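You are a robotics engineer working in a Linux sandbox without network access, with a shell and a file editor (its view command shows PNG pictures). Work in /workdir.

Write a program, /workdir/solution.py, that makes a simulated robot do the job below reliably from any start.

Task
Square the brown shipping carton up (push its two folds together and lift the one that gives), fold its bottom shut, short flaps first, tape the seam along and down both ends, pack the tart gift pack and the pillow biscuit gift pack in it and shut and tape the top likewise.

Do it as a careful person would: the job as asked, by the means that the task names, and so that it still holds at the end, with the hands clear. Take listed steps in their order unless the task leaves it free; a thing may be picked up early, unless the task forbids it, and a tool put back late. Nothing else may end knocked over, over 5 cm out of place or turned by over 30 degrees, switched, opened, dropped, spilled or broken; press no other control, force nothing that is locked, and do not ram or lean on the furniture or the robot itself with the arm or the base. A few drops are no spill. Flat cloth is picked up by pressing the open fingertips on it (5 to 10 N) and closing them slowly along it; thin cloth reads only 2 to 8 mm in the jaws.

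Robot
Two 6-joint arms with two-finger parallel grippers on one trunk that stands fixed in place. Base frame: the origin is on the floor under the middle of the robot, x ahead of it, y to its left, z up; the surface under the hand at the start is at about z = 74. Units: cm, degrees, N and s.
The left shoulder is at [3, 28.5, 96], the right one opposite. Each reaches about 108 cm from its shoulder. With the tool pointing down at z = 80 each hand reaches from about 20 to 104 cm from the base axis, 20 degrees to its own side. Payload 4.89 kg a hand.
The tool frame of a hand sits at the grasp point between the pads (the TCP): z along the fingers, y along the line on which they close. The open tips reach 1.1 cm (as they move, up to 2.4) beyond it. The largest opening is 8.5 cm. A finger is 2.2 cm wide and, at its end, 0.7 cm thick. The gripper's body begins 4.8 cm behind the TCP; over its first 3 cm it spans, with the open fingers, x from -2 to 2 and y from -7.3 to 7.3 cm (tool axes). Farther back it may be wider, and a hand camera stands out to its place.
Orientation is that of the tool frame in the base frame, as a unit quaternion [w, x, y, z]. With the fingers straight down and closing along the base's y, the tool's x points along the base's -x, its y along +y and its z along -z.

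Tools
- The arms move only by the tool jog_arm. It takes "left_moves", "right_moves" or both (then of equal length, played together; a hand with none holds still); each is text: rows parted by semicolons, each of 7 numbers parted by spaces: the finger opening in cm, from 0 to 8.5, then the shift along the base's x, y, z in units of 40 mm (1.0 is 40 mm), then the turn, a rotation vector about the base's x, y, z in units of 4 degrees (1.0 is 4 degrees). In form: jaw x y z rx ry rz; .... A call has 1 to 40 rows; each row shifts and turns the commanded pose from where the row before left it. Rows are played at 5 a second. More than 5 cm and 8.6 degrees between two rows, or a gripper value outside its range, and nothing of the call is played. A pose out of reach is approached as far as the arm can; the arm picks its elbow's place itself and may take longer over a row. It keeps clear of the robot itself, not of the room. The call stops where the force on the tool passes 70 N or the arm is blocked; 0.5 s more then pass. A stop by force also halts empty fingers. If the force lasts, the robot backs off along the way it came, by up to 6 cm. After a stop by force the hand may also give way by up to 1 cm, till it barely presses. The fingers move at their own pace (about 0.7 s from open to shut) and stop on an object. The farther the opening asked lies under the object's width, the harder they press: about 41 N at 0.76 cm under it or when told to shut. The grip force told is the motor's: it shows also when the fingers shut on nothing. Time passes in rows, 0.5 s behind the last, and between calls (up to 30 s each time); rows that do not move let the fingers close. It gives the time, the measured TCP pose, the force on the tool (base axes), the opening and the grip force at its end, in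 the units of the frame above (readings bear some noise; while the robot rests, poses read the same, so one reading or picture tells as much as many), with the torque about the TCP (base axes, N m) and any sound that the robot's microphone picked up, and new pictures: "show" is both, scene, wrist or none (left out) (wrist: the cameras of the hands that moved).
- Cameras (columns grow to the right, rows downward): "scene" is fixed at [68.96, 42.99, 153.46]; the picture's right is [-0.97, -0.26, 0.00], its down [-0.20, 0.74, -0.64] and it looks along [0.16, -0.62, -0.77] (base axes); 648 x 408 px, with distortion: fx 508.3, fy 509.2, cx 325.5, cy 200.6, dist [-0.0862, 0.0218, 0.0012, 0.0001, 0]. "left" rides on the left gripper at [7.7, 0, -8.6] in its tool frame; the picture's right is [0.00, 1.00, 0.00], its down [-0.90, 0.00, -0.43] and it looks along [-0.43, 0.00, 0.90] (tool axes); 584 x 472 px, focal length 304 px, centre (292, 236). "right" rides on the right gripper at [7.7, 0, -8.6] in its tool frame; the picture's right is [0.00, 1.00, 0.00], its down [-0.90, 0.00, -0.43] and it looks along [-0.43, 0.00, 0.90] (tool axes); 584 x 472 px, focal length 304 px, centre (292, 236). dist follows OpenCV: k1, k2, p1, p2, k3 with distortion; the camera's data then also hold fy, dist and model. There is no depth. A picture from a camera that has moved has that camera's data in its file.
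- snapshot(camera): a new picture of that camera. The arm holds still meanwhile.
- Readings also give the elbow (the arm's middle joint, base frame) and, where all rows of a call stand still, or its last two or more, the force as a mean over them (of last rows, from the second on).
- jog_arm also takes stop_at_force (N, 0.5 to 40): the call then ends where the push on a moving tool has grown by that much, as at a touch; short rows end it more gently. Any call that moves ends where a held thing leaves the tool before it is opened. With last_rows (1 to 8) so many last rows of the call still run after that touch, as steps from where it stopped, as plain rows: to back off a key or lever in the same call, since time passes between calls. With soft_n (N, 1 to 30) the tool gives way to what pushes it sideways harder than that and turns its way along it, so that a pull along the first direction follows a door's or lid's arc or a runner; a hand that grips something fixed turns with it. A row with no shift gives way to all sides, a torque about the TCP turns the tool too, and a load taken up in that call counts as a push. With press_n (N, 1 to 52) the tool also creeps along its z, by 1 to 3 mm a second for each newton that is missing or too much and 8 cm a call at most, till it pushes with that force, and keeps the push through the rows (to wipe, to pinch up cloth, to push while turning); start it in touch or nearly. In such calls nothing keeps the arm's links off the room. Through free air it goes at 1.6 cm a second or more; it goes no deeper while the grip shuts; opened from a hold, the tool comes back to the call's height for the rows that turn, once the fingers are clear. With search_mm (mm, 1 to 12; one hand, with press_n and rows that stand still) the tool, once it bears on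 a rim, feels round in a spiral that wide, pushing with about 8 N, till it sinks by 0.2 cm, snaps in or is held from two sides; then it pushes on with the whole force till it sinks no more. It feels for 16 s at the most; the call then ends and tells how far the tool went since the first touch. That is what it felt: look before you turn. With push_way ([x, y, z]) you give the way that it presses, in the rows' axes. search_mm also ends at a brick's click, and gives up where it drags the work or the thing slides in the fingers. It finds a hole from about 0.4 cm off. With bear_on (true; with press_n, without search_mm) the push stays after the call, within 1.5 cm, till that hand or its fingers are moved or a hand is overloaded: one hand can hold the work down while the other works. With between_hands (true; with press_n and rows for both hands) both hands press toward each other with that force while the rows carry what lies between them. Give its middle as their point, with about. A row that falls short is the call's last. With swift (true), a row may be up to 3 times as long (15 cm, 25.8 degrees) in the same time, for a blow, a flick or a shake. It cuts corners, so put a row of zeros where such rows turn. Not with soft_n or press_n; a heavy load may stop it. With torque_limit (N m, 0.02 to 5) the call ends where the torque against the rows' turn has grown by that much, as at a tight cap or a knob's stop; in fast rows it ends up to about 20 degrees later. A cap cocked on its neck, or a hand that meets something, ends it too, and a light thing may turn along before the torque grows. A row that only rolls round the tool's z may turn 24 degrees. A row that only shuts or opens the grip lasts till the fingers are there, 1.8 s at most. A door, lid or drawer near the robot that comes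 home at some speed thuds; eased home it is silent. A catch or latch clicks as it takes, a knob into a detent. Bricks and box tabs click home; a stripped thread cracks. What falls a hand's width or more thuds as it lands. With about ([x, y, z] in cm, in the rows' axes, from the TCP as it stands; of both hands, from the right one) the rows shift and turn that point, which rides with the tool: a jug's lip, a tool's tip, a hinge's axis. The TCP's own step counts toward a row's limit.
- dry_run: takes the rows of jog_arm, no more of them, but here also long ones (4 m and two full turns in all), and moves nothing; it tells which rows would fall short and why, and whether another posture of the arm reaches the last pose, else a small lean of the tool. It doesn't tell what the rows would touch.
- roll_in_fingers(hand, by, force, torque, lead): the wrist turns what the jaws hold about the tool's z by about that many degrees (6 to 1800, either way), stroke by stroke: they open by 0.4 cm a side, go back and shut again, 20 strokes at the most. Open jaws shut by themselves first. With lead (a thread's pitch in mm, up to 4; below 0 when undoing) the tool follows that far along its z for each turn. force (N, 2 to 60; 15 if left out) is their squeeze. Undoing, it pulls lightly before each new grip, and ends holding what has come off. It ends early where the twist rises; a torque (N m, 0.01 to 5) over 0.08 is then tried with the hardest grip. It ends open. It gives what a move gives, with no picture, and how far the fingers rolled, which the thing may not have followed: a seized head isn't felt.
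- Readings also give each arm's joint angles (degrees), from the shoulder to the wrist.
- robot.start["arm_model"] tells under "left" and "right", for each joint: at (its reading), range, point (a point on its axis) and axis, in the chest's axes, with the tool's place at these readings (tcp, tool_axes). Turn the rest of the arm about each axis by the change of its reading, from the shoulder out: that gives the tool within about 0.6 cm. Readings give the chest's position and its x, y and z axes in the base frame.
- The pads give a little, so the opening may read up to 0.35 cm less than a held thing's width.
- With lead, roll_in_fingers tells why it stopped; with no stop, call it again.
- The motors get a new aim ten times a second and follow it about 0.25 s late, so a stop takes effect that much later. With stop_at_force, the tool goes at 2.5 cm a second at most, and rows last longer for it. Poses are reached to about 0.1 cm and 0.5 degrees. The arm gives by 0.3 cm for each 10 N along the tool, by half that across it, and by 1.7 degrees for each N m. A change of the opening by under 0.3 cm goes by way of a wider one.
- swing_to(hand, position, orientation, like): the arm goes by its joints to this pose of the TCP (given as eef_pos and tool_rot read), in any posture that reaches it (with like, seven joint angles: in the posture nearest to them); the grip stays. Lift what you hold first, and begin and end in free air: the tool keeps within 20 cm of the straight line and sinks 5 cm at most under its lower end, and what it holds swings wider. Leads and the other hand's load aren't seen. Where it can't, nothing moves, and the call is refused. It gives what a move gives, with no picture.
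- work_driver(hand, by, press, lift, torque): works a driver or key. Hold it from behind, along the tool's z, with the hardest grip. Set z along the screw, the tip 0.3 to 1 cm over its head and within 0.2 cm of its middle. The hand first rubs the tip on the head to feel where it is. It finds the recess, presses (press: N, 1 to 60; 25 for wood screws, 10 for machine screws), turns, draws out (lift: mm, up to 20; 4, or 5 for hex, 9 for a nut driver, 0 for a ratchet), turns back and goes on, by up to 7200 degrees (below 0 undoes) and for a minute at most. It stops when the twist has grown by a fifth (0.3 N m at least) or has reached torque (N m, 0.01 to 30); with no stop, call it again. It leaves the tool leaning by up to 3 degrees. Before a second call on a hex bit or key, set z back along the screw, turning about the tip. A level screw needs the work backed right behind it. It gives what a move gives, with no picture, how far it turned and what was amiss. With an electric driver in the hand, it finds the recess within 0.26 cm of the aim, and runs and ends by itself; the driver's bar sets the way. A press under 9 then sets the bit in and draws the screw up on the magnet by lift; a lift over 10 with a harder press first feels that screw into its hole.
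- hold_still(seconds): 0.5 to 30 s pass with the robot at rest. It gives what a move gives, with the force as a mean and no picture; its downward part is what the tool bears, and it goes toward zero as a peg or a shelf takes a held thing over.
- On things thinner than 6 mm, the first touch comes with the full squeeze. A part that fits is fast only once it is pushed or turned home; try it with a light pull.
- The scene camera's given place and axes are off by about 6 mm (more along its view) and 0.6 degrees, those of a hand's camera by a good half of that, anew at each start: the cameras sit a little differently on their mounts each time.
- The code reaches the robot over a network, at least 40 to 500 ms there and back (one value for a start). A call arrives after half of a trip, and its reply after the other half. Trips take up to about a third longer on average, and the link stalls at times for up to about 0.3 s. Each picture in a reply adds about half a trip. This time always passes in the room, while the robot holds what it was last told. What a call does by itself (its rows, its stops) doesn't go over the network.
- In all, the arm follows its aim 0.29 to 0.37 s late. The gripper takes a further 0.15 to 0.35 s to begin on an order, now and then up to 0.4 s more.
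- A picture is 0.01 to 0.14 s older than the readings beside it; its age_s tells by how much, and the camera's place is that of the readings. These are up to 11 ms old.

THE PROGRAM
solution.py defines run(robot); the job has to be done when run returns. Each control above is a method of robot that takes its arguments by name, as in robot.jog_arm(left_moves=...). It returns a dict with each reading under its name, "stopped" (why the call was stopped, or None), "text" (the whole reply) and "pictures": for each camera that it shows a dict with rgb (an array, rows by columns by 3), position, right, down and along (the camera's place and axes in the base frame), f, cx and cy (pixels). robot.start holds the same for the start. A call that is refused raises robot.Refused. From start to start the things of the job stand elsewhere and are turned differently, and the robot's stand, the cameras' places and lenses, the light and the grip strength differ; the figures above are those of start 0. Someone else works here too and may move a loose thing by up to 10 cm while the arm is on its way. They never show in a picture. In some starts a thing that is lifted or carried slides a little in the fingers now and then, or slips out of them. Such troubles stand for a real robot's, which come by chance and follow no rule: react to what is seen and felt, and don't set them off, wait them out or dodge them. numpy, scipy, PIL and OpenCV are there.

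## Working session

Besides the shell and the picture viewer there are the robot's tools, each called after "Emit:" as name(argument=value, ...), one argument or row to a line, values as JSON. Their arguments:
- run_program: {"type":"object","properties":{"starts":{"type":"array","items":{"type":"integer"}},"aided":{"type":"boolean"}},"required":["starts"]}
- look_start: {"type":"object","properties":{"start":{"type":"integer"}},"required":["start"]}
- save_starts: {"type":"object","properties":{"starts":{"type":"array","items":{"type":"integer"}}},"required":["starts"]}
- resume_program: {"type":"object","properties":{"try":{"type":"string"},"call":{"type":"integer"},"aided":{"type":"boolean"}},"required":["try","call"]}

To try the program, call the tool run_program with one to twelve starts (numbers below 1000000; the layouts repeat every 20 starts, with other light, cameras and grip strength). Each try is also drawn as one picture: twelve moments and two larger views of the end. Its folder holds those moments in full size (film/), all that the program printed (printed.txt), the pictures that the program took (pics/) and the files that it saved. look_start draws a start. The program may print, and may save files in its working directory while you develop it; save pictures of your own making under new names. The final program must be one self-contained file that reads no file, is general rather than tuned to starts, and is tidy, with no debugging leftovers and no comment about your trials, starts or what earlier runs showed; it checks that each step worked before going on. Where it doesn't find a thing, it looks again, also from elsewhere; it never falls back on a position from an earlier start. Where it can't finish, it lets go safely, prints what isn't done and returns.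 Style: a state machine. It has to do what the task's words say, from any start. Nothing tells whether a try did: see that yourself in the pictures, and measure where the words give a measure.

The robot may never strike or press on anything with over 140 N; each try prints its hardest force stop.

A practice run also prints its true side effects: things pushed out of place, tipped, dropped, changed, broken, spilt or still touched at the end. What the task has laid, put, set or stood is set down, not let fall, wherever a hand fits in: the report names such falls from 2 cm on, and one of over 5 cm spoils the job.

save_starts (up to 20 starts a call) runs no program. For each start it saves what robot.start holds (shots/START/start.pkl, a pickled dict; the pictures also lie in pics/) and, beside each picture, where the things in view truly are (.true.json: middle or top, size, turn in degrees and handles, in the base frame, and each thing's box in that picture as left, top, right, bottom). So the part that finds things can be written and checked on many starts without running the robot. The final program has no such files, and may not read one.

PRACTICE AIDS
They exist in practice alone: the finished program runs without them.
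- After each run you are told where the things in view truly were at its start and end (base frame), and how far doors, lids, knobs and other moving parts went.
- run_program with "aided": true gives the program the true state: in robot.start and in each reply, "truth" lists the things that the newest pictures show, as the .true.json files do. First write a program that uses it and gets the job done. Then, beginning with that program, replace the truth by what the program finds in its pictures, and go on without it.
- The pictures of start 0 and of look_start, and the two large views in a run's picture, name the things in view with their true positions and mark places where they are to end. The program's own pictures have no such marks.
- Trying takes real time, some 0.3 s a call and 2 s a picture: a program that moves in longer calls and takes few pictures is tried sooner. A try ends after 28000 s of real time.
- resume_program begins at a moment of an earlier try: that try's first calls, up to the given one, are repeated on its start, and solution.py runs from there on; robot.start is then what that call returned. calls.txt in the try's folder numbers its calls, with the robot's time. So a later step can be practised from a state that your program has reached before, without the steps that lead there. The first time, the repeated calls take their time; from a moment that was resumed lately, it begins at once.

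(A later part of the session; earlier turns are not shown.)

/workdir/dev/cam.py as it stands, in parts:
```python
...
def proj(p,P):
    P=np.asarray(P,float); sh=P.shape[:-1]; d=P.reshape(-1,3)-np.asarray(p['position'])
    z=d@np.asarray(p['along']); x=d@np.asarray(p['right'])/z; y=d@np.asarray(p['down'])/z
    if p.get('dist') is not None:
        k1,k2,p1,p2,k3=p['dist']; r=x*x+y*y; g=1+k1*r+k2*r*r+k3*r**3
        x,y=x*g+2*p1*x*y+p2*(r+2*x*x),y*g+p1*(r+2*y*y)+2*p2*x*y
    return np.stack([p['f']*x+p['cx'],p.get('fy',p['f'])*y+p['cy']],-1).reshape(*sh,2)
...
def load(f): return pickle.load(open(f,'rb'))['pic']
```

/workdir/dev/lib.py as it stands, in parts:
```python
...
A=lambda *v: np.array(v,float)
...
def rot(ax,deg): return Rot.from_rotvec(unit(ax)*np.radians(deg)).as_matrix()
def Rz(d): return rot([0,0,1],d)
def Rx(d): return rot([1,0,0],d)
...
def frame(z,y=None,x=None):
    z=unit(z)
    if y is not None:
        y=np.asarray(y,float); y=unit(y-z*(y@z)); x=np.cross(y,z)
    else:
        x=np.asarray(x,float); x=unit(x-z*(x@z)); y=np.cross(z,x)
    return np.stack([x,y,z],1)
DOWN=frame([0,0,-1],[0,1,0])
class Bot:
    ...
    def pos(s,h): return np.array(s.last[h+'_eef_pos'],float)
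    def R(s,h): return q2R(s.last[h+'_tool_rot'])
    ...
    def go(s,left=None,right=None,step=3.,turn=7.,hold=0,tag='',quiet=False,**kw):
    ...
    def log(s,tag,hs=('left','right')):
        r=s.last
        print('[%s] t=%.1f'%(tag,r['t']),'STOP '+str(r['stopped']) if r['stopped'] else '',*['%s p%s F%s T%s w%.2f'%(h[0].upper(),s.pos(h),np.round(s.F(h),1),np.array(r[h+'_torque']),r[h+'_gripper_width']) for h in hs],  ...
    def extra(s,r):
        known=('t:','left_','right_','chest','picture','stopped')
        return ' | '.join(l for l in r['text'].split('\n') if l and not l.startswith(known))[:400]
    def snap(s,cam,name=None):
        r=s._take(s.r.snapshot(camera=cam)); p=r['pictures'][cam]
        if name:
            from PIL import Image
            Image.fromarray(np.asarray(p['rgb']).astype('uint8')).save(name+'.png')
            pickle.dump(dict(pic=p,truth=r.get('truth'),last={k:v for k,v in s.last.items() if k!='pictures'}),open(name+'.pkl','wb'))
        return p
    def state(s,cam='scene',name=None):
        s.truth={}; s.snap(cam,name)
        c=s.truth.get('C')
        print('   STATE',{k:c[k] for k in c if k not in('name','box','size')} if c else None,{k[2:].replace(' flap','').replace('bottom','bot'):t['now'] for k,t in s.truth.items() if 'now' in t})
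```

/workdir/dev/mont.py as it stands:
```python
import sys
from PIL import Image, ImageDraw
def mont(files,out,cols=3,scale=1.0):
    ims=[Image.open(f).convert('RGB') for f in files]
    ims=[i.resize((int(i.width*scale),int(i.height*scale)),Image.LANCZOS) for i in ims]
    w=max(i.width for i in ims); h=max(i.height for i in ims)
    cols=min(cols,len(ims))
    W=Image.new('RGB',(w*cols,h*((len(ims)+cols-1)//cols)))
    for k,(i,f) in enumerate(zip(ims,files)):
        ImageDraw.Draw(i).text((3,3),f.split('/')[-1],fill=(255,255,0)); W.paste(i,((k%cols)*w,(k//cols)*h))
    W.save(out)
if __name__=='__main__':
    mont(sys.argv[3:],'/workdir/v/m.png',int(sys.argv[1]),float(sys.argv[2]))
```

View /workdir/v/m.png

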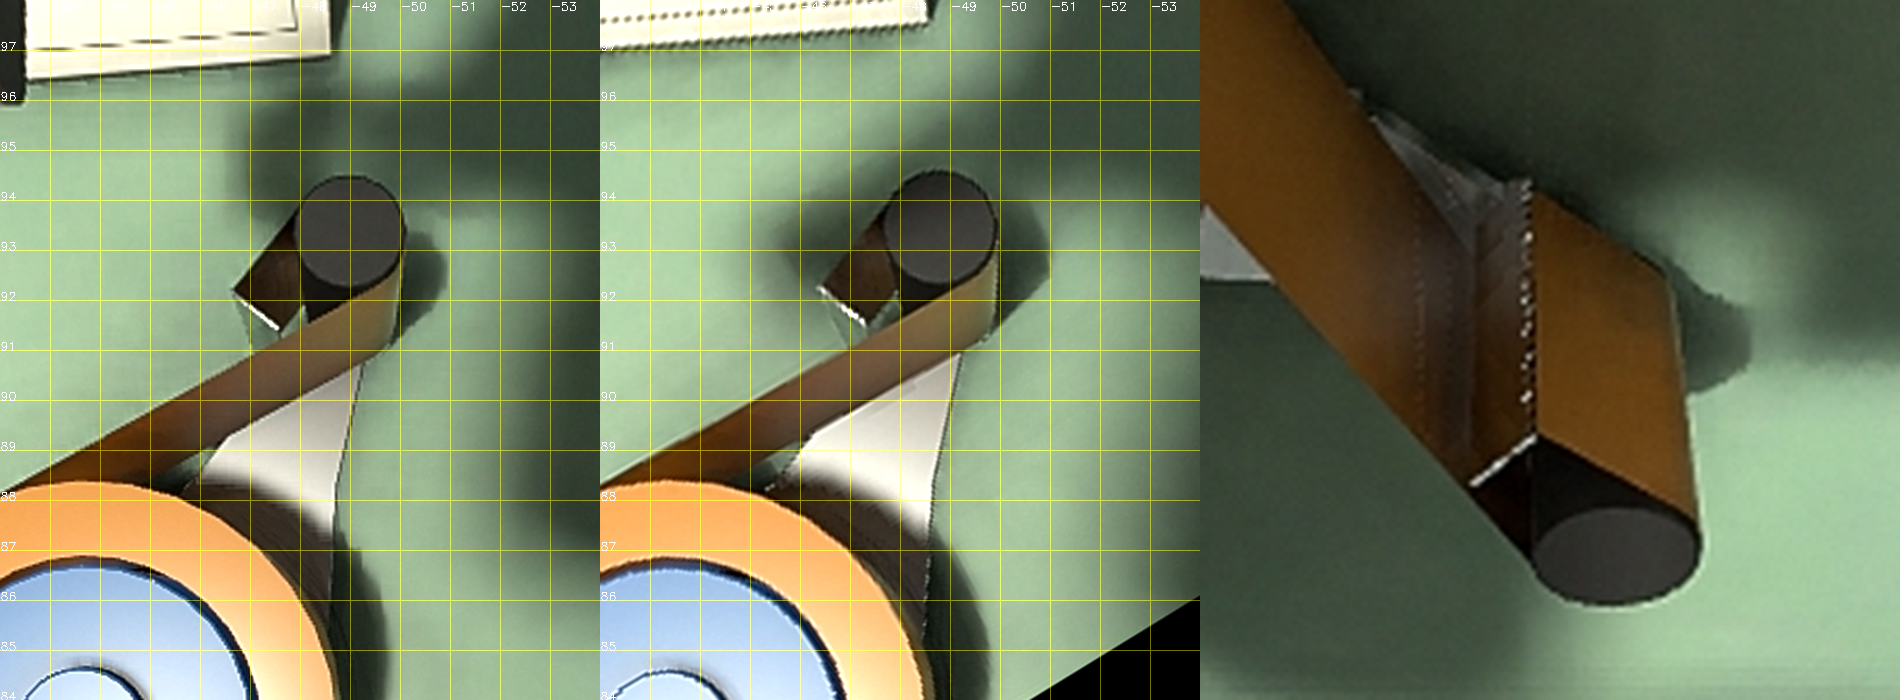

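View /workdir/v/m2.png

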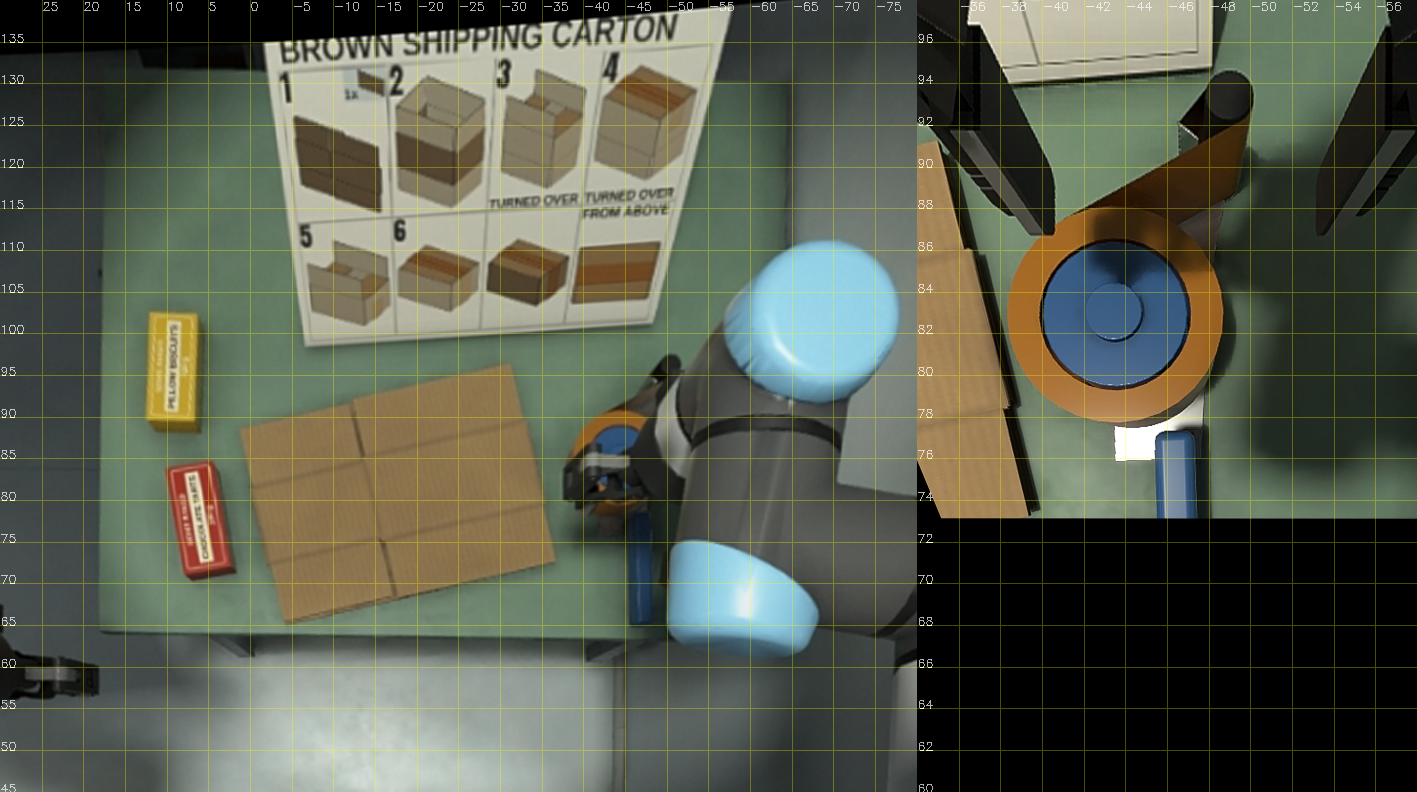

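```bash
cd /workdir; python3 - <<'E'
s=open('dev/lib.py').read()
s=s.replace("known=('t:','left_','right_','chest','picture','stopped')","known=('t:','left_','right_','chest','picture','stopped','left joints','right joints','stops so far','hardest press')")
open('dev/lib.py','w').write(s)
E
cat > solution.py <<'E'
import sys; sys.path.insert(0,'/workdir/dev')
from lib import *
def run(robot):
    b=Bot(robot)
    c=b.truth['C']; th=np.radians(c['yaw']); ex=A(np.cos(th),np.sin(th),0); ez=A(-np.sin(th),np.cos(th),0); up=A(0,0,1)
    o=A(*c['centre'][:2],74.0)
    RL=frame(-up,x=-ex); RR=frame(-up,x=ex)
    pl=o-12.5*ex; pr=o+26.7*ex
    b.go(left=(pl+15*up,RL,5.),right=(pr+15*up,RR,5.))
    b.go(left=(pl+4*up,RL),right=(pr+4*up,RR))
    b.go(left=(pl+1*up,RL),stop_at_force=4,step=.2,tag='table L')
    b.go(left=(b.pos('left')+.3*up,RL))
    b.go(right=(pr+1*up,RR),stop_at_force=4,step=.2,tag='table R')
    b.go(right=(b.pos('right')+.3*up,RR))
    b.go(left=(b.pos('left')+1.2*ex,RL))
    b.go(right=(b.pos('right')-3*ex,RR),stop_at_force=4,step=.1,tag='touch')
    b.log('both'); b.state(name='s0')
    p0=b.pos('right'); a0=np.radians(2)
    print((p0-o)@ex,(b.pos('left')-o)@ex)
    for a1,a2 in ((2,6),(6,12),(12,20),(20,35),(35,50),(50,70),(70,90)):
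        w=[]
        for a in np.radians(np.linspace(a1,a2,5)[1:]):
            w.append((p0+14*(np.cos(a)-np.cos(a0))*ex+14*(np.sin(a)-np.sin(a0))*up-ex*min(.3,a*1.0),RR))
        b.go(right=w,tag=a2); b.state(name='s%d'%a2)
E
```

```text
(no output)
```

Emit:
run_program(
  starts=[19],
  aided=true,
)

```text
start 19: the program ran to its end; ended at 33 s after 23 calls; force stops 0; side effects: parcel right is still touched; parcel back is still touched; parcel left is still touched; picture: runs/003_start19/film.png
truly, at the start (base frame, cm): brown shipping carton middle [76.4, -8.3, 74.2], turned -91.0 degrees; tart gift pack middle [73.0, 10.5, 75.9], turned 12.0 degrees; brown shipping carton inside top [72.0, -8.2, 81.3], turned -91.0 degrees; pillow biscuit gift pack middle [91.5, 10.1, 75.9], turned 178.0 degrees; brown shipping carton back bottom flap middle [67.5, -22.1, 75.1], turned to 0.0 degrees (shut 90.0, open 0.0); blue tape gun middle [74.3, -44.5, 76.9], turned 2.0 degrees; brown shipping carton back wall middle [76.1, -22.3, 75.1], turned to 178.0 degrees (shut 90.0, open 0.0); brown shipping carton back top flap middle [84.7, -22.5, 75.1], turned to 0.0 degrees (shut 90.0, open 0.0); brown shipping carton front bottom flap middle [67.8, -8.2, 74.2], turned to 0.0 degrees (shut 90.0, open 0.0); brown shipping carton left bottom flap middle [68.3, -5.1, 74.8], turned to 0.0 degrees (shut 90.0, open 0.0); brown shipping carton left wall middle [76.5, -5.3, 74.8], turned to 2.0 degrees (shut 90.0, open 0.0); brown shipping carton front top flap middle [85.1, -8.5, 74.2], turned to 0.0 degrees (shut 90.0, open 0.0); brown shipping carton left top flap middle [84.7, -5.5, 74.8], turned to 0.0 degrees (shut 90.0, open 0.0)
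truly, at the end (base frame, cm): brown shipping carton middle [76.4, -11.8, 74.5], turned -92.0 degrees; tart gift pack middle [73.0, 10.5, 75.9], turned 12.0 degrees; pillow biscuit gift pack middle [91.5, 10.1, 75.9], turned 178.0 degrees; brown shipping carton left wall middle [76.7, -0.1, 81.9], turned to 104.4 degrees (shut 90.0, open 0.0); brown shipping carton right wall middle [76.2, -20.5, 81.2], turned to 104.4 degrees (shut 90.0, open 0.0); brown shipping carton left top flap middle [85.0, -0.3, 81.9], turned to 0.0 degrees (shut 90.0, open 0.0); brown shipping carton left bottom flap middle [68.5, 0.1, 81.9], turned to 0.0 degrees (shut 90.0, open 0.0); brown shipping carton back wall middle [76.5, -8.8, 88.6], turned to 75.6 degrees (shut 90.0, open 0.0); brown shipping carton right top flap middle [84.4, -20.7, 81.2], turned to -0.0 degrees (shut 90.0, open 0.0); brown shipping carton right bottom flap middle [67.9, -20.2, 81.2], turned to -0.0 degrees (shut 90.0, open 0.0); brown shipping carton back top flap middle [85.1, -9.0, 88.6], turned to 0.0 degrees (shut 90.0, open 0.0); brown shipping carton back bottom flap middle [67.9, -8.5, 88.6], turned to 0.0 degrees (shut 90.0, open 0.0); brown shipping carton front top flap middle [85.1, -12.0, 74.5], turned to 0.1 degrees (shut 90.0, open 0.0); brown shipping carton front bottom flap middle [67.8, -11.6, 74.5], turned to 0.1 degrees (shut 90.0, open 0.0); blue tape gun middle [74.3, -44.5, 76.9], turned 2.0 degrees; carton leaflet middle [111.5, -10.5, 87.3], turned -94.0 degrees
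truly, parts that move: brown shipping carton back bottom flap turns from 90 (shut) to 0 (open) degrees: 0 at the start, 0 to 0 on the way, 0 at the end; brown shipping carton back wall turns from 90 (shut) to 0 (open) degrees: 178 at the start, 75.6 to 178 on the way, 75.6 at the end; brown shipping carton back top flap turns from 90 (shut) to 0 (open) degrees: 0 at the start, 0 to 0 on the way, 0 at the end; brown shipping carton front bottom flap turns from 90 (shut) to 0 (open) degrees: 0 at the start, 0 to 0.1 on the way, 0.1 at the end; brown shipping carton left bottom flap turns from 90 (shut) to 0 (open) degrees: 0 at the start, 0 to 0 on the way, 0 at the end; brown shipping carton left wall turns from 90 (shut) to 0 (open) degrees: 2 at the start, 2 to 104.4 on the way, 104.4 at the end; brown shipping carton front top flap turns from 90 (shut) to 0 (open) degrees: 0 at the start, 0 to 0.1 on the way, 0.1 at the end; brown shipping carton left top flap turns from 90 (shut) to 0 (open) degrees: 0 at the start, 0 to 0 on the way, 0 at the end
k wall': 178.0, 'left bot': 0.0, 'left top': 0.0, 'back top': 0.0, 'back bot': 0.0, 'front bot': 0.0, 'front top': 0.0}
24.77303384753435 -11.400358013555335
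[6] t=20.5  R p[ 75.94 -33.01  77.4 ] F[-1.2 -2.8  0.3] T[-0.05 -0.01  0.  ] w5.04 
   STATE {'centre': [76.3, -7.9, 74.3], 'yaw': -91.0, 'tilt': 1, 'foot_top_z': [74.0, 74.7]} {'left wall': 2.0, 'back wall': 178.0, 'left bot': 0.0, 'left top': 0.0, 'back top': 0.0, 'front bot': 0.0, 'front top': 0.0, 'back bot': 0.0}
[12] t=22.3  R p[ 76.13 -32.74  78.74] F[ 0.2 -6.9  0.2] T[-0.17  0.07 -0.07] w5.04 
   STATE {'centre': [76.4, -7.7, 74.7], 'yaw': -91.0, 'tilt': 3, 'foot_top_z': [74.0, 75.5]} {'left wall': 2.0, 'back wall': 178.0, 'left bot': 0.0, 'left top': 0.0, 'front bot': 0.0, 'front top': 0.0, 'back top': 0.0, 'back bot': 0.0}
[20] t=24.1  R p[ 76.1  -32.24  80.88] F[ -0.5 -14.4   1.8] T[-0.3  -0.12  0.14] w5.04 
   STATE {'centre': [76.4, -7.4, 75.4], 'yaw': -91.0, 'tilt': 7, 'foot_top_z': [74.0, 76.7]} {'left wall': 2.0, 'back wall': 178.0, 'left bot': 0.0, 'left top': 0.0, 'front bot': 0.0, 'front top': 0.0, 'back top': 0.0, 'back bot': 0.0}
[35] t=25.9  R p[ 76.04 -30.16  84.27] F[ -0.6 -14.5   6.5] T[-0.24 -0.01  0.05] w5.04 
   STATE {'centre': [76.4, -7.5, 74.2], 'yaw': -91.0, 'tilt': 0, 'foot_top_z': [74.0, 74.3]} {'left wall': 34.6, 'left bot': 0.0, 'left top': 0.0, 'back wall': 145.4, 'back top': 0.0, 'back bot': 0.0, 'front bot': 0.0, 'front top': 0.0}
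[50] t=28.9  R p[ 76.13 -27.79  86.9 ] F[  2.2 -12.3  10.5] T[-0.1  -0.14 -0.09] w5.26 
   STATE {'centre': [76.4, -7.6, 74.2], 'yaw': -91.0, 'tilt': 0, 'foot_top_z': [74.0, 74.4]} {'left wall': 49.5, 'left bot': 0.0, 'left top': 0.0, 'back wall': 130.6, 'back top': 0.0, 'back bot': 0.0, 'front bot': 0.1, 'front top': 0.0}
[70] t=31.4  R p[ 76.22 -23.72  89.34] F[  0.2 -18.6  16.5] T[-0.15 -0.06 -0.22] w5.23 
   STATE {'centre': [76.3, -7.6, 74.2], 'yaw': -91.0, 'tilt': 0, 'foot_top_z': [74.0, 74.4]} {'left wall': 69.2, 'left bot': 0.0, 'left top': 0.0, 'back wall': 110.8, 'right top': -0.0, 'right bot': -0.0, 'back top': 0.0, 'back bot': 0.0, 'front bot': 0.1, 'front top': 0.1}
[90] t=33.2  R p[ 76.4  -19.82  90.  ] F[  2.  -44.3  18.3] T[-0.76 -0.07 -0.27] w5.31 
   STATE {'centre': [76.4, -11.8, 74.5], 'yaw': -92.0, 'tilt': 2, 'foot_top_z': [74.0, 75.0]} {'left wall': 104.4, 'left top': 0.0, 'left bot': 0.0, 'back wall': 75.6, 'right top': -0.0, 'right bot': -0.0, 'back top': 0.0, 'back bot': 0.0, 'front top': 0.1, 'front bot': 0.1}
```

View /workdir/runs/003_start19/film.png

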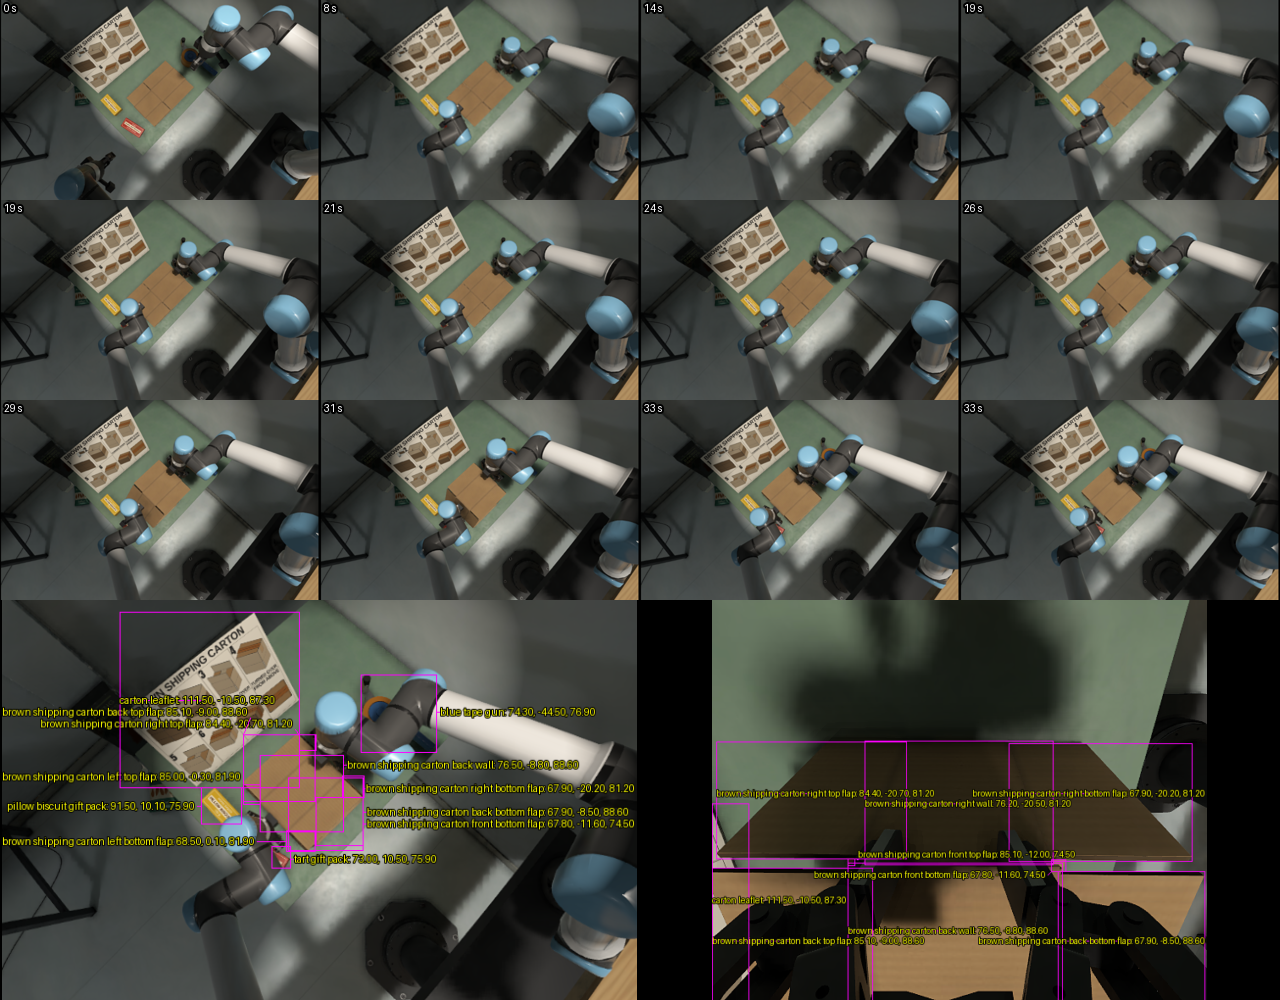

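```bash
cd /workdir; head -12 runs/003_start19/printed.txt | cut -c1-250; cat runs/003_start19/calls.txt | tr '\n' ';'
```

```text
[] t=3.4  L p[76.56  4.29 88.94] F[ 0.4  0.  -1.2] T[-0.01  0.    0.01] w5.01 R p[ 75.91 -35.1   88.99] F[0.  0.1 1. ] T[ 0.04 -0.01  0.03] w5.04 
[] t=4.9  L p[76.7   4.15 78.17] F[0.  0.5 0.3] T[ 0.   -0.03  0.  ] w5.01 R p[ 76.01 -35.01  77.9 ] F[-0.4  0.  -0.8] T[ 0.01 -0.03 -0.01] w5.04 
[table L] t=7.9 STOP stopped in row 13 (left hand): the force on the tool changed by as much as was asked; the commanded pose now lies on the row's line, as far along as the tool got L p[76.55  4.11 76.11] F[ 0.1 -0.4  0.3] T[0.02 0.   0.  ] w5.01 
[] t=8.8  L p[76.54  4.11 76.43] F[-0.7 -0.1 -0.2] T[-0.03 -0.02  0.  ] w5.01 
[table R] t=11.8 STOP stopped in row 12 (right hand): the force on the tool changed by as much as was asked; the commanded pose now lies on the row's line, as far along as the tool got R p[ 76.01 -34.95  76.09] F[-0.4 -0.3  1.1] T[-0.02 -0.03  0.  ] 
[] t=12.7  R p[ 76.   -34.94  76.41] F[-0.5  0.4  1.2] T[-0.02 -0.02  0.  ] w5.04 
[] t=13.6  L p[76.53  2.95 76.41] F[ 0.9 -0.6 -0.1] T[0.01 0.04 0.  ] w5.01 
[touch] t=18.6 STOP stopped in row 22 (right hand): the force on the tool changed by as much as was asked; the commanded pose now lies on the row's line, as far along as the tool got R p[ 76.01 -33.07  76.41] F[-0.3 -1.3  0.4] T[ 0.    0.02 -0.02] w5
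[both] t=18.6 STOP stopped in row 22 (right hand): the force on the tool changed by as much as was asked; the commanded pose now lies on the row's line, as far along as the tool got L p[76.52  3.1  76.42] F[-0.6  1.3  0. ] T[ 0.03 -0.02 -0.03] w5.01 
   STATE {'centre': [76.4, -8.0, 74.2], 'yaw': -91.0, 'tilt': 0, 'foot_top_z': [74.0, 74.4]} {'left wall': 2.0, 'back wall': 178.0, 'left bot': 0.0, 'left top': 0.0, 'back top': 0.0, 'back bot': 0.0, 'front bot': 0.0, 'front top': 0.0}
24.77303384753435 -11.400358013555335
[6] t=20.5  R p[ 75.94 -33.01  77.4 ] F[-1.2 -2.8  0.3] T[-0.05 -0.01  0.  ] w5.04 
1 3.4 s jog_arm;2 4.9 s jog_arm;3 7.9 s jog_arm;4 8.8 s jog_arm;5 11.8 s jog_arm;6 12.7 s jog_arm;7 13.6 s jog_arm;8 18.6 s jog_arm;9 18.7 s snapshot;10 20.5 s jog_arm;11 20.5 s snapshot;12 22.3 s jog_arm;13 22.4 s snapshot;14 24.1 s jog_arm;15 24.2 s snapshot;16 25.9 s jog_arm;17 26.0 s snapshot;18 28.9 s jog_arm;19 28.9 s snapshot;20 31.4 s jog_arm;21 31.4 s snapshot;22 33.2 s jog_arm;23 33.3 s snapshot;
```

```bash
cd /workdir; cat > solution.py <<'E'
import sys; sys.path.insert(0,'/workdir/dev')
from lib import *
def run(robot):
    b=Bot(robot)
    RL=frame([0,-1,-.0],x=[0,0,1])
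    RL=Rx(-25.4)@RL if False else RL
    # camera looks along -y: tool z tilted up by 25 deg
    RL=frame([0,-.9,.43],x=[0,.43,.9])
    RL=frame([0,-.9,-.43],x=[0,.43,-.9])
    b.go(left=(A(60,25,105),DOWN),right=(A(60,-22,105),DOWN))
    b.go(left=(A(60,12,112),Rx(-60)@Rz(-90)@DOWN),right=(A(60,-22,105),DOWN))
    print(b.last['text'])
    for k,(yaw,j) in enumerate(((0,8.5),(0,0),(90,8.5),(90,0),(90,4),(-90,0))):
        b.go(right=(A(60,-22,102),Rz(yaw)@DOWN,j),hold=4); b.snap('left','h%d'%k)
E
```

```text
(no output)
```

Emit:
run_program(
  starts=[19],
)

```text
start 19: the program ran to its end; ended at 25 s after 14 calls; force stops 0; side effects: none; picture: runs/004_start19/film.png
truly, at the start (base frame, cm): brown shipping carton middle [76.4, -8.3, 74.2], turned -91.0 degrees; tart gift pack middle [73.0, 10.5, 75.9], turned 12.0 degrees; brown shipping carton inside top [72.0, -8.2, 81.3], turned -91.0 degrees; pillow biscuit gift pack middle [91.5, 10.1, 75.9], turned 178.0 degrees; brown shipping carton back bottom flap middle [67.5, -22.1, 75.1], turned to 0.0 degrees (shut 90.0, open 0.0); blue tape gun middle [74.3, -44.5, 76.9], turned 2.0 degrees; brown shipping carton back wall middle [76.1, -22.3, 75.1], turned to 178.0 degrees (shut 90.0, open 0.0); brown shipping carton back top flap middle [84.7, -22.5, 75.1], turned to 0.0 degrees (shut 90.0, open 0.0); brown shipping carton front bottom flap middle [67.8, -8.2, 74.2], turned to 0.0 degrees (shut 90.0, open 0.0); brown shipping carton left bottom flap middle [68.3, -5.1, 74.8], turned to 0.0 degrees (shut 90.0, open 0.0); brown shipping carton left wall middle [76.5, -5.3, 74.8], turned to 2.0 degrees (shut 90.0, open 0.0); brown shipping carton front top flap middle [85.1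, -8.5, 74.2], turned to 0.0 degrees (shut 90.0, open 0.0); brown shipping carton left top flap middle [84.7, -5.5, 74.8], turned to 0.0 degrees (shut 90.0, open 0.0)
truly, at the end (base frame, cm): tart gift pack middle [73.0, 10.5, 75.9], turned 12.0 degrees; brown shipping carton inside top [72.0, -8.2, 81.3], turned -91.0 degrees; pillow biscuit gift pack middle [91.5, 10.1, 75.9], turned 178.0 degrees; brown shipping carton back bottom flap middle [67.5, -22.1, 75.1], turned to 0.0 degrees (shut 90.0, open 0.0); brown shipping carton back wall middle [76.1, -22.3, 75.1], turned to 178.0 degrees (shut 90.0, open 0.0); brown shipping carton front bottom flap middle [67.8, -8.2, 74.2], turned to 0.0 degrees (shut 90.0, open 0.0); brown shipping carton left bottom flap middle [68.3, -5.1, 74.8], turned to 0.0 degrees (shut 90.0, open 0.0); brown shipping carton left wall middle [76.5, -5.3, 74.8], turned to 2.0 degrees (shut 90.0, open 0.0); brown shipping carton back top flap middle [84.7, -22.5, 75.1], turned to 0.0 degrees (shut 90.0, open 0.0); blue tape gun middle [74.3, -44.5, 76.9], turned 2.0 degrees; brown shipping carton front top flap middle [85.1, -8.5, 74.2], turned to 0.0 degrees (shut 90.0, open 0.0); brown shipping carton left top flap middle [84.7, -5.5, 74.8], turned to 0.0 degrees (shut 90.0, open 0.0)
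truly, parts that move: brown shipping carton back bottom flap turns from 90 (shut) to 0 (open) degrees: 0 at the start, 0 to 0 on the way, 0 at the end; brown shipping carton back wall turns from 90 (shut) to 0 (open) degrees: 178 at the start, 178 to 178 on the way, 178 at the end; brown shipping carton back top flap turns from 90 (shut) to 0 (open) degrees: 0 at the start, 0 to 0 on the way, 0 at the end; brown shipping carton front bottom flap turns from 90 (shut) to 0 (open) degrees: 0 at the start, 0 to 0 on the way, 0 at the end; brown shipping carton left bottom flap turns from 90 (shut) to 0 (open) degrees: 0 at the start, 0 to 0 on the way, 0 at the end; brown shipping carton left wall turns from 90 (shut) to 0 (open) degrees: 2 at the start, 2 to 2 on the way, 2 at the end; brown shipping carton front top flap turns from 90 (shut) to 0 (open) degrees: 0 at the start, 0 to 0 on the way, 0 at the end; brown shipping carton left top flap turns from 90 (shut) to 0 (open) degrees: 0 at the start, 0 to 0 on the way, 0 at the end
[] t=1.8  L p[ 59.98  24.93 104.92] F[-1.   0.1  0.7] T[ 0.01 -0.01 -0.05] w8.52 R p[ 60.01 -21.95 105.06] F[-0.5 -0.1 -1. ] T[-0.01 -0.01  0.  ] w8.51 
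[] t=5.5  L p[ 60.02  12.1  112.14] F[ 1.4  0.1 -0.1] T[ 0.02 -0.01 -0.03] w8.52 R p[ 60.07 -22.03 104.96] F[ 0.  -0.2  0.4] T[ 0.   -0.02 -0.02] w8.51 
t: 5.5
left_eef_pos: [60.02, 12.1, 112.14]
left_tool_rot: [0.356, 0.611, 0.614, -0.35]
left_wrist_force: [1.4, 0.1, -0.1]
left_torque: [0.02, -0.01, -0.03]
left_gripper_width: 8.52
left_grip_force: 0.1
left_joint angles: [-4.8, 7.9, 0.0, 100.8, 101.4, 30.4, -98.7]
left_elbow: [11.84, 41.84, 138.28]
right_eef_pos: [60.07, -22.03, 104.96]
right_tool_rot: [0.0, 0.0, 1.0, 0.0]
right_wrist_force: [0.0, -0.2, 0.4]
right_torque: [0.0, -0.02, -0.02]
right_gripper_width: 8.51
right_grip_force: 0.1
right_joint angles: [6.8, 10.6, 0.0, 92.1, 102.7, 90.0, 6.9]
right_elbow: [13.77, -40.53, 137.8]
left joints allow a turn about the tool's z of: [70.0, -270.0]
right joints allow a turn about the tool's z of: [160.0, -180.0]
chest position: [-0.01, -0.0, 96.0]
chest axes: [[1.0, 0.0, 0.0], [0.0, 1.0, 0.0], [0.0, 0.0, 1.0]]
[] t=7.2  R p[ 59.97 -21.94 102.14] F[ 0.2  0.2 -1. ] T[ 0.04  0.02 -0.03] w8.51 
[] t=9.2  R p[ 60.   -21.95 101.95] F[-0.9  0.  -0.4] T[0.   0.   0.02] w0.00 
[] t=13.7  R p[ 59.99 -22.01 101.86] F[-0.5  0.4  1.2] T[-0.01 -0.01 -0.02] w8.53 
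[] t=15.9  R p[ 59.97 -22.02 101.98] F[ 0.1 -0.1  0.6] T[ 0.01 -0.03  0.  ] w0.01 
[] t=17.9  R p[ 60.03 -21.96 102.08] F[-0.7  0.5  0. ] T[-0.02  0.    0.  ] w4.01 
[] t=25.0  R p[ 60.03 -21.93 102.06] F[-0.6  0.3 -0.2] T[-0.03  0.01  0.02] w0.00
```

```bash
cd /workdir; cat >> dev/cam.py <<'E'
def plane(p,o,ea,eb,a0,a1,b0,b1,res,grid=0,gain=1.):
    # picture right = ea, picture up = eb
    As=np.arange(a0,a1,res); Bs=np.arange(b1,b0,-res)
    Bb,Aa=np.meshgrid(Bs,As,indexing='ij'); P=np.asarray(o)+Aa[...,None]*np.asarray(ea)+Bb[...,None]*np.asarray(eb)
    uv=proj(p,P).astype('float32')
    im=cv2.remap(np.asarray(p['rgb']).astype('uint8'),uv[...,0],uv[...,1],cv2.INTER_CUBIC)
    im=(255*np.clip(im/255.,0,1)**(1/gain)).astype('uint8')
    if grid:
        q=im.copy()
        for x in np.arange(np.ceil(b0/grid)*grid,b1,grid):
            r=int(round((b1-x)/res)); cv2.line(q,(0,r),(im.shape[1],r),(255,255,0),1); cv2.putText(im,'%g'%x,(0,r),0,.4,(255,255,255))
        for y in np.arange(np.ceil(a0/grid)*grid,a1,grid):
            c=int(round((y-a0)/res)); cv2.line(q,(c,0),(c,im.shape[0]),(255,255,0),1); cv2.putText(im,'%g'%y,(c,10),0,.4,(255,255,255))
        im=cv2.addWeighted(q,.25,im,.75,0)
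    return im
E
python3 -c "
import sys; sys.path.insert(0,'dev')
from cam import *
from PIL import Image
ims=[plane(load('runs/004_start19/h%d.pkl'%k),[60,-22,102],[-1,0,0],[0,0,1],-12,12,-4,28,.05,2,1.8) for k in (1,2,3,4)]
Image.fromarray(np.hstack(ims)).save('v/m.png')
"
```

```text
(no output)
```

View /workdir/v/m.png

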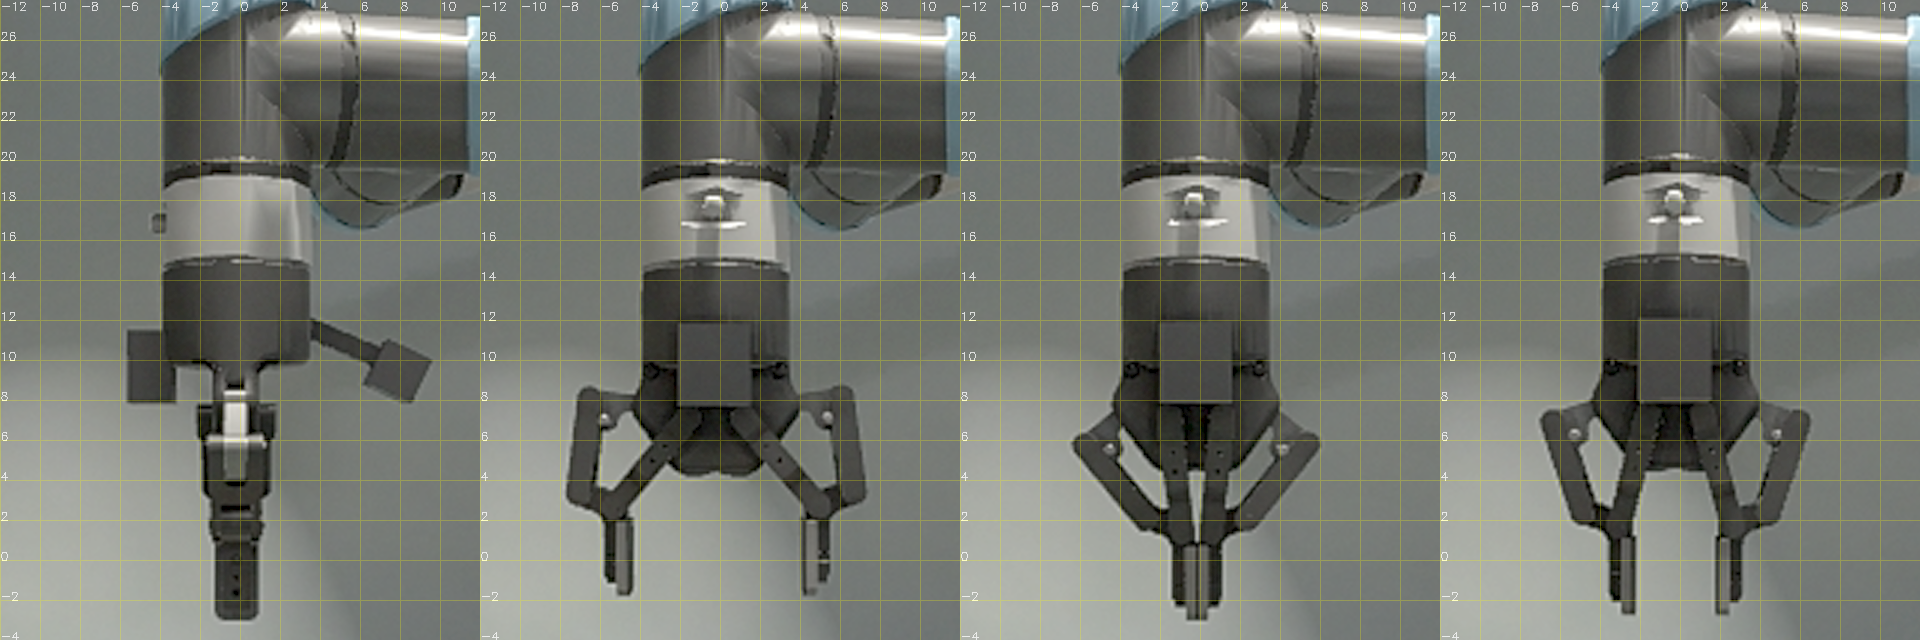

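```bash
cd /workdir
cat > solution.py <<'E'
import sys; sys.path.insert(0,'/workdir/dev')
from lib import *
def run(robot):
    b=Bot(robot); b.state()
    c=b.truth['C']; th=np.radians(c['yaw']); ex=A(np.cos(th),np.sin(th),0); ez=A(-np.sin(th),np.cos(th),0); up=A(0,0,1)
    o=A(*c['centre'][:2],74.0)
    RL=b.R('left'); RR=b.R('right')
    cor=b.pos('left')-2.1*up+1.1*ex
    Q=rot(ez,-30)
    print((Q@RL)[:,2],ex)
    b.go(left=(cor+Q@(b.pos('left')-cor)+1.1*up,Q@RL),step=.3,turn=3,tag='lean'); b.state()
    p0=b.pos('right'); a0=np.radians(49.5)
    def P(a): a=np.radians(a); return p0+14*(np.cos(a)-np.cos(a0))*ex+14*(np.sin(a)-np.sin(a0))*up
    a1=49.5
    for a2 in (60,70,80,90,95,90,85,80,75,70,60):
        b.go(right=[(P(a),RR) for a in np.linspace(a1,a2,4)[1:]],hold=3,tag=a2); b.state(); a1=a2
    b.go(right=(b.pos('right')+4*ex+2*up,RR)); b.state()
    robot.hold_still(seconds=20); b.state()
E
```

```text
(no output)
```

Emit:
resume_program(
  try="003_start19",
  call=18,
  aided=true,
)

```text
start 19: the program ran to its end; ended at 77 s after 29 calls; force stops 0; side effects: none; picture: runs/005_start19/film.png
truly, at the start (base frame, cm): brown shipping carton middle [76.4, -8.3, 74.2], turned -91.0 degrees; tart gift pack middle [73.0, 10.5, 75.9], turned 12.0 degrees; brown shipping carton inside top [72.0, -8.2, 81.3], turned -91.0 degrees; pillow biscuit gift pack middle [91.5, 10.1, 75.9], turned 178.0 degrees; brown shipping carton back bottom flap middle [67.5, -22.1, 75.1], turned to 0.0 degrees (shut 90.0, open 0.0); blue tape gun middle [74.3, -44.5, 76.9], turned 2.0 degrees; brown shipping carton back wall middle [76.1, -22.3, 75.1], turned to 178.0 degrees (shut 90.0, open 0.0); brown shipping carton back top flap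 middle [84.7, -22.5, 75.1], turned to 0.0 degrees (shut 90.0, open 0.0); brown shipping carton front bottom flap middle [67.8, -8.2, 74.2], turned to 0.0 degrees (shut 90.0, open 0.0); brown shipping carton left bottom flap middle [68.3, -5.1, 74.8], turned to 0.0 degrees (shut 90.0, open 0.0); brown shipping carton left wall middle [76.5, -5.3, 74.8], turned to 2.0 degrees (shut 90.0, open 0.0); brown shipping carton front top flap middle [85.1, -8.5, 74.2], turned to 0.0 degrees (shut 90.0, open 0.0); brown shipping carton left top flap middle [84.7, -5.5, 74.8], turned to 0.0 degrees (shut 90.0, open 0.0)
truly, at the end (base frame, cm): brown shipping carton middle [76.8, -7.8, 74.2], turned -91.0 degrees; tart gift pack middle [73.0, 10.5, 75.9], turned 12.0 degrees; brown shipping carton inside top [72.4, -7.8, 81.3], turned -91.0 degrees; pillow biscuit gift pack middle [91.5, 10.1, 75.9], turned 178.0 degrees; brown shipping carton left wall middle [76.9, -2.5, 79.6], turned to 46.8 degrees (shut 90.0, open 0.0); brown shipping carton left bottom flap middle [68.7, -2.4, 79.6], turned to 0.0 degrees (shut 90.0, open 0.0); brown shipping carton right wall middle [76.6, -22.8, 79.3], turned to 46.8 degrees (shut 90.0, open 0.0); brown shipping carton left top flap middle [85.1, -2.6, 79.6], turned to 0.0 degrees (shut 90.0, open 0.0); brown shipping carton back wall middle [76.7, -17.4, 84.8], turned to 133.2 degrees (shut 90.0, open 0.0); brown shipping carton right bottom flap middle [68.4, -22.6, 79.3], turned to -0.0 degrees (shut 90.0, open 0.0); brown shipping carton right top flap middle [84.9, -22.9, 79.3], turned to -0.0 degrees (shut 90.0, open 0.0); brown shipping carton back bottom flap middle [68.1, -17.3, 84.8], turned to 0.0 degrees (shut 90.0, open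 0.0); brown shipping carton front bottom flap middle [68.2, -7.7, 74.2], turned to 0.2 degrees (shut 90.0, open 0.0); brown shipping carton back top flap middle [85.3, -17.5, 84.8], turned to 0.0 degrees (shut 90.0, open 0.0); brown shipping carton front top flap middle [85.5, -7.9, 74.2], turned to 0.1 degrees (shut 90.0, open 0.0); blue tape gun middle [74.3, -44.5, 76.9], turned 2.0 degrees
truly, parts that move: brown shipping carton back bottom flap turns from 90 (shut) to 0 (open) degrees: 0 at the start, 0 to 0 on the way, 0 at the end; brown shipping carton back wall turns from 90 (shut) to 0 (open) degrees: 178 at the start, 82 to 178 on the way, 133.2 at the end; brown shipping carton back top flap turns from 90 (shut) to 0 (open) degrees: 0 at the start, 0 to 0 on the way, 0 at the end; brown shipping carton front bottom flap turns from 90 (shut) to 0 (open) degrees: 0 at the start, 0 to 0.2 on the way, 0.2 at the end; brown shipping carton left bottom flap turns from 90 (shut) to 0 (open) degrees: 0 at the start, 0 to 0 on the way, 0 at the end; brown shipping carton left wall turns from 90 (shut) to 0 (open) degrees: 2 at the start, 2 to 98 on the way, 46.8 at the end; brown shipping carton front top flap turns from 90 (shut) to 0 (open) degrees: 0 at the start, 0 to 0.1 on the way, 0.1 at the end; brown shipping carton left top flap turns from 90 (shut) to 0 (open) degrees: 0 at the start, 0 to 0 on the way, 0 at the end
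 bot': 0.0, 'back top': 0.0, 'front bot': 0.0, 'front top': 0.1}
[85] t=46.5  R p[ 76.28 -19.68  90.32] F[-1.8 -3.2 19.9] T[0.17 0.22 0.37] w5.35 
   STATE {'centre': [76.9, -7.9, 74.5], 'yaw': -90.0, 'tilt': 2, 'foot_top_z': [74.0, 75.0]} {'left wall': 89.2, 'left bot': 0.0, 'left top': 0.0, 'back wall': 90.9, 'right bot': -0.0, 'right top': -0.0, 'back bot': 0.0, 'back top': 0.0, 'front bot': 0.1, 'front top': 0.1}
[80] t=48.5  R p[ 76.22 -21.27  90.09] F[-0.3 -4.2 21.8] T[0.21 0.16 0.25] w5.40 
   STATE {'centre': [76.9, -7.8, 74.5], 'yaw': -90.0, 'tilt': 2, 'foot_top_z': [74.0, 75.0]} {'left wall': 82.3, 'left bot': 0.0, 'left top': 0.0, 'back wall': 97.7, 'right bot': -0.0, 'right top': -0.0, 'back bot': 0.0, 'back top': 0.0, 'front bot': 0.1, 'front top': 0.1}
[75] t=50.5  R p[ 76.25 -22.4   89.85] F[-0.2 -6.4 22.9] T[0.15 0.18 0.13] w5.43 
   STATE {'centre': [76.9, -7.8, 74.5], 'yaw': -90.0, 'tilt': 2, 'foot_top_z': [74.0, 74.9]} {'left wall': 77.2, 'left bot': 0.0, 'left top': 0.0, 'back wall': 102.8, 'right bot': -0.0, 'right top': -0.0, 'back bot': 0.0, 'back top': 0.0, 'front bot': 0.1, 'front top': 0.1}
[70] t=52.5  R p[ 76.26 -23.56  89.45] F[-3.2 -9.8 25.6] T[0.12 0.14 0.04] w5.42 
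   STATE {'centre': [76.9, -7.8, 74.5], 'yaw': -90.0, 'tilt': 2, 'foot_top_z': [74.0, 74.9]} {'left wall': 71.9, 'left bot': 0.0, 'left top': 0.0, 'back wall': 108.1, 'right bot': -0.0, 'right top': -0.0, 'back bot': 0.0, 'back top': 0.0, 'front bot': 0.1, 'front top': 0.1}
[60] t=54.5  R p[ 76.15 -25.93  88.2 ] F[  1.1 -13.9  22.1] T[ 0.02  0.2  -0.03] w5.45 
   STATE {'centre': [76.9, -7.6, 74.4], 'yaw': -90.0, 'tilt': 2, 'foot_top_z': [74.0, 74.9]} {'left wall': 60.1, 'left bot': 0.0, 'left top': 0.0, 'back wall': 120.0, 'right bot': -0.0, 'back bot': 0.0, 'back top': 0.0, 'front bot': 0.2, 'front top': 0.1}
[] t=55.8 STOP stopped in row 2 (right hand): the held thing left the tool; the commanded pose is now the measured one R p[ 75.91 -28.33  88.45] F[ 0.9  0.6 -0.3] T[ 0.02  0.04 -0.03] w4.16 
   STATE {'centre': [76.8, -7.8, 74.2], 'yaw': -91.0, 'tilt': 0, 'foot_top_z': [74.0, 74.3]} {'left wall': 46.8, 'left bot': 0.0, 'left top': 0.0, 'back wall': 133.2, 'back bot': 0.0, 'front bot': 0.2, 'back top': 0.0, 'front top': 0.1}
   STATE {'centre': [76.8, -7.8, 74.2], 'yaw': -91.0, 'tilt': 0, 'foot_top_z': [74.0, 74.3]} {'left wall': 46.8, 'left bot': 0.0, 'left top': 0.0, 'back wall': 133.2, 'back bot': 0.0, 'front bot': 0.2, 'back top': 0.0, 'front top': 0.1}
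```

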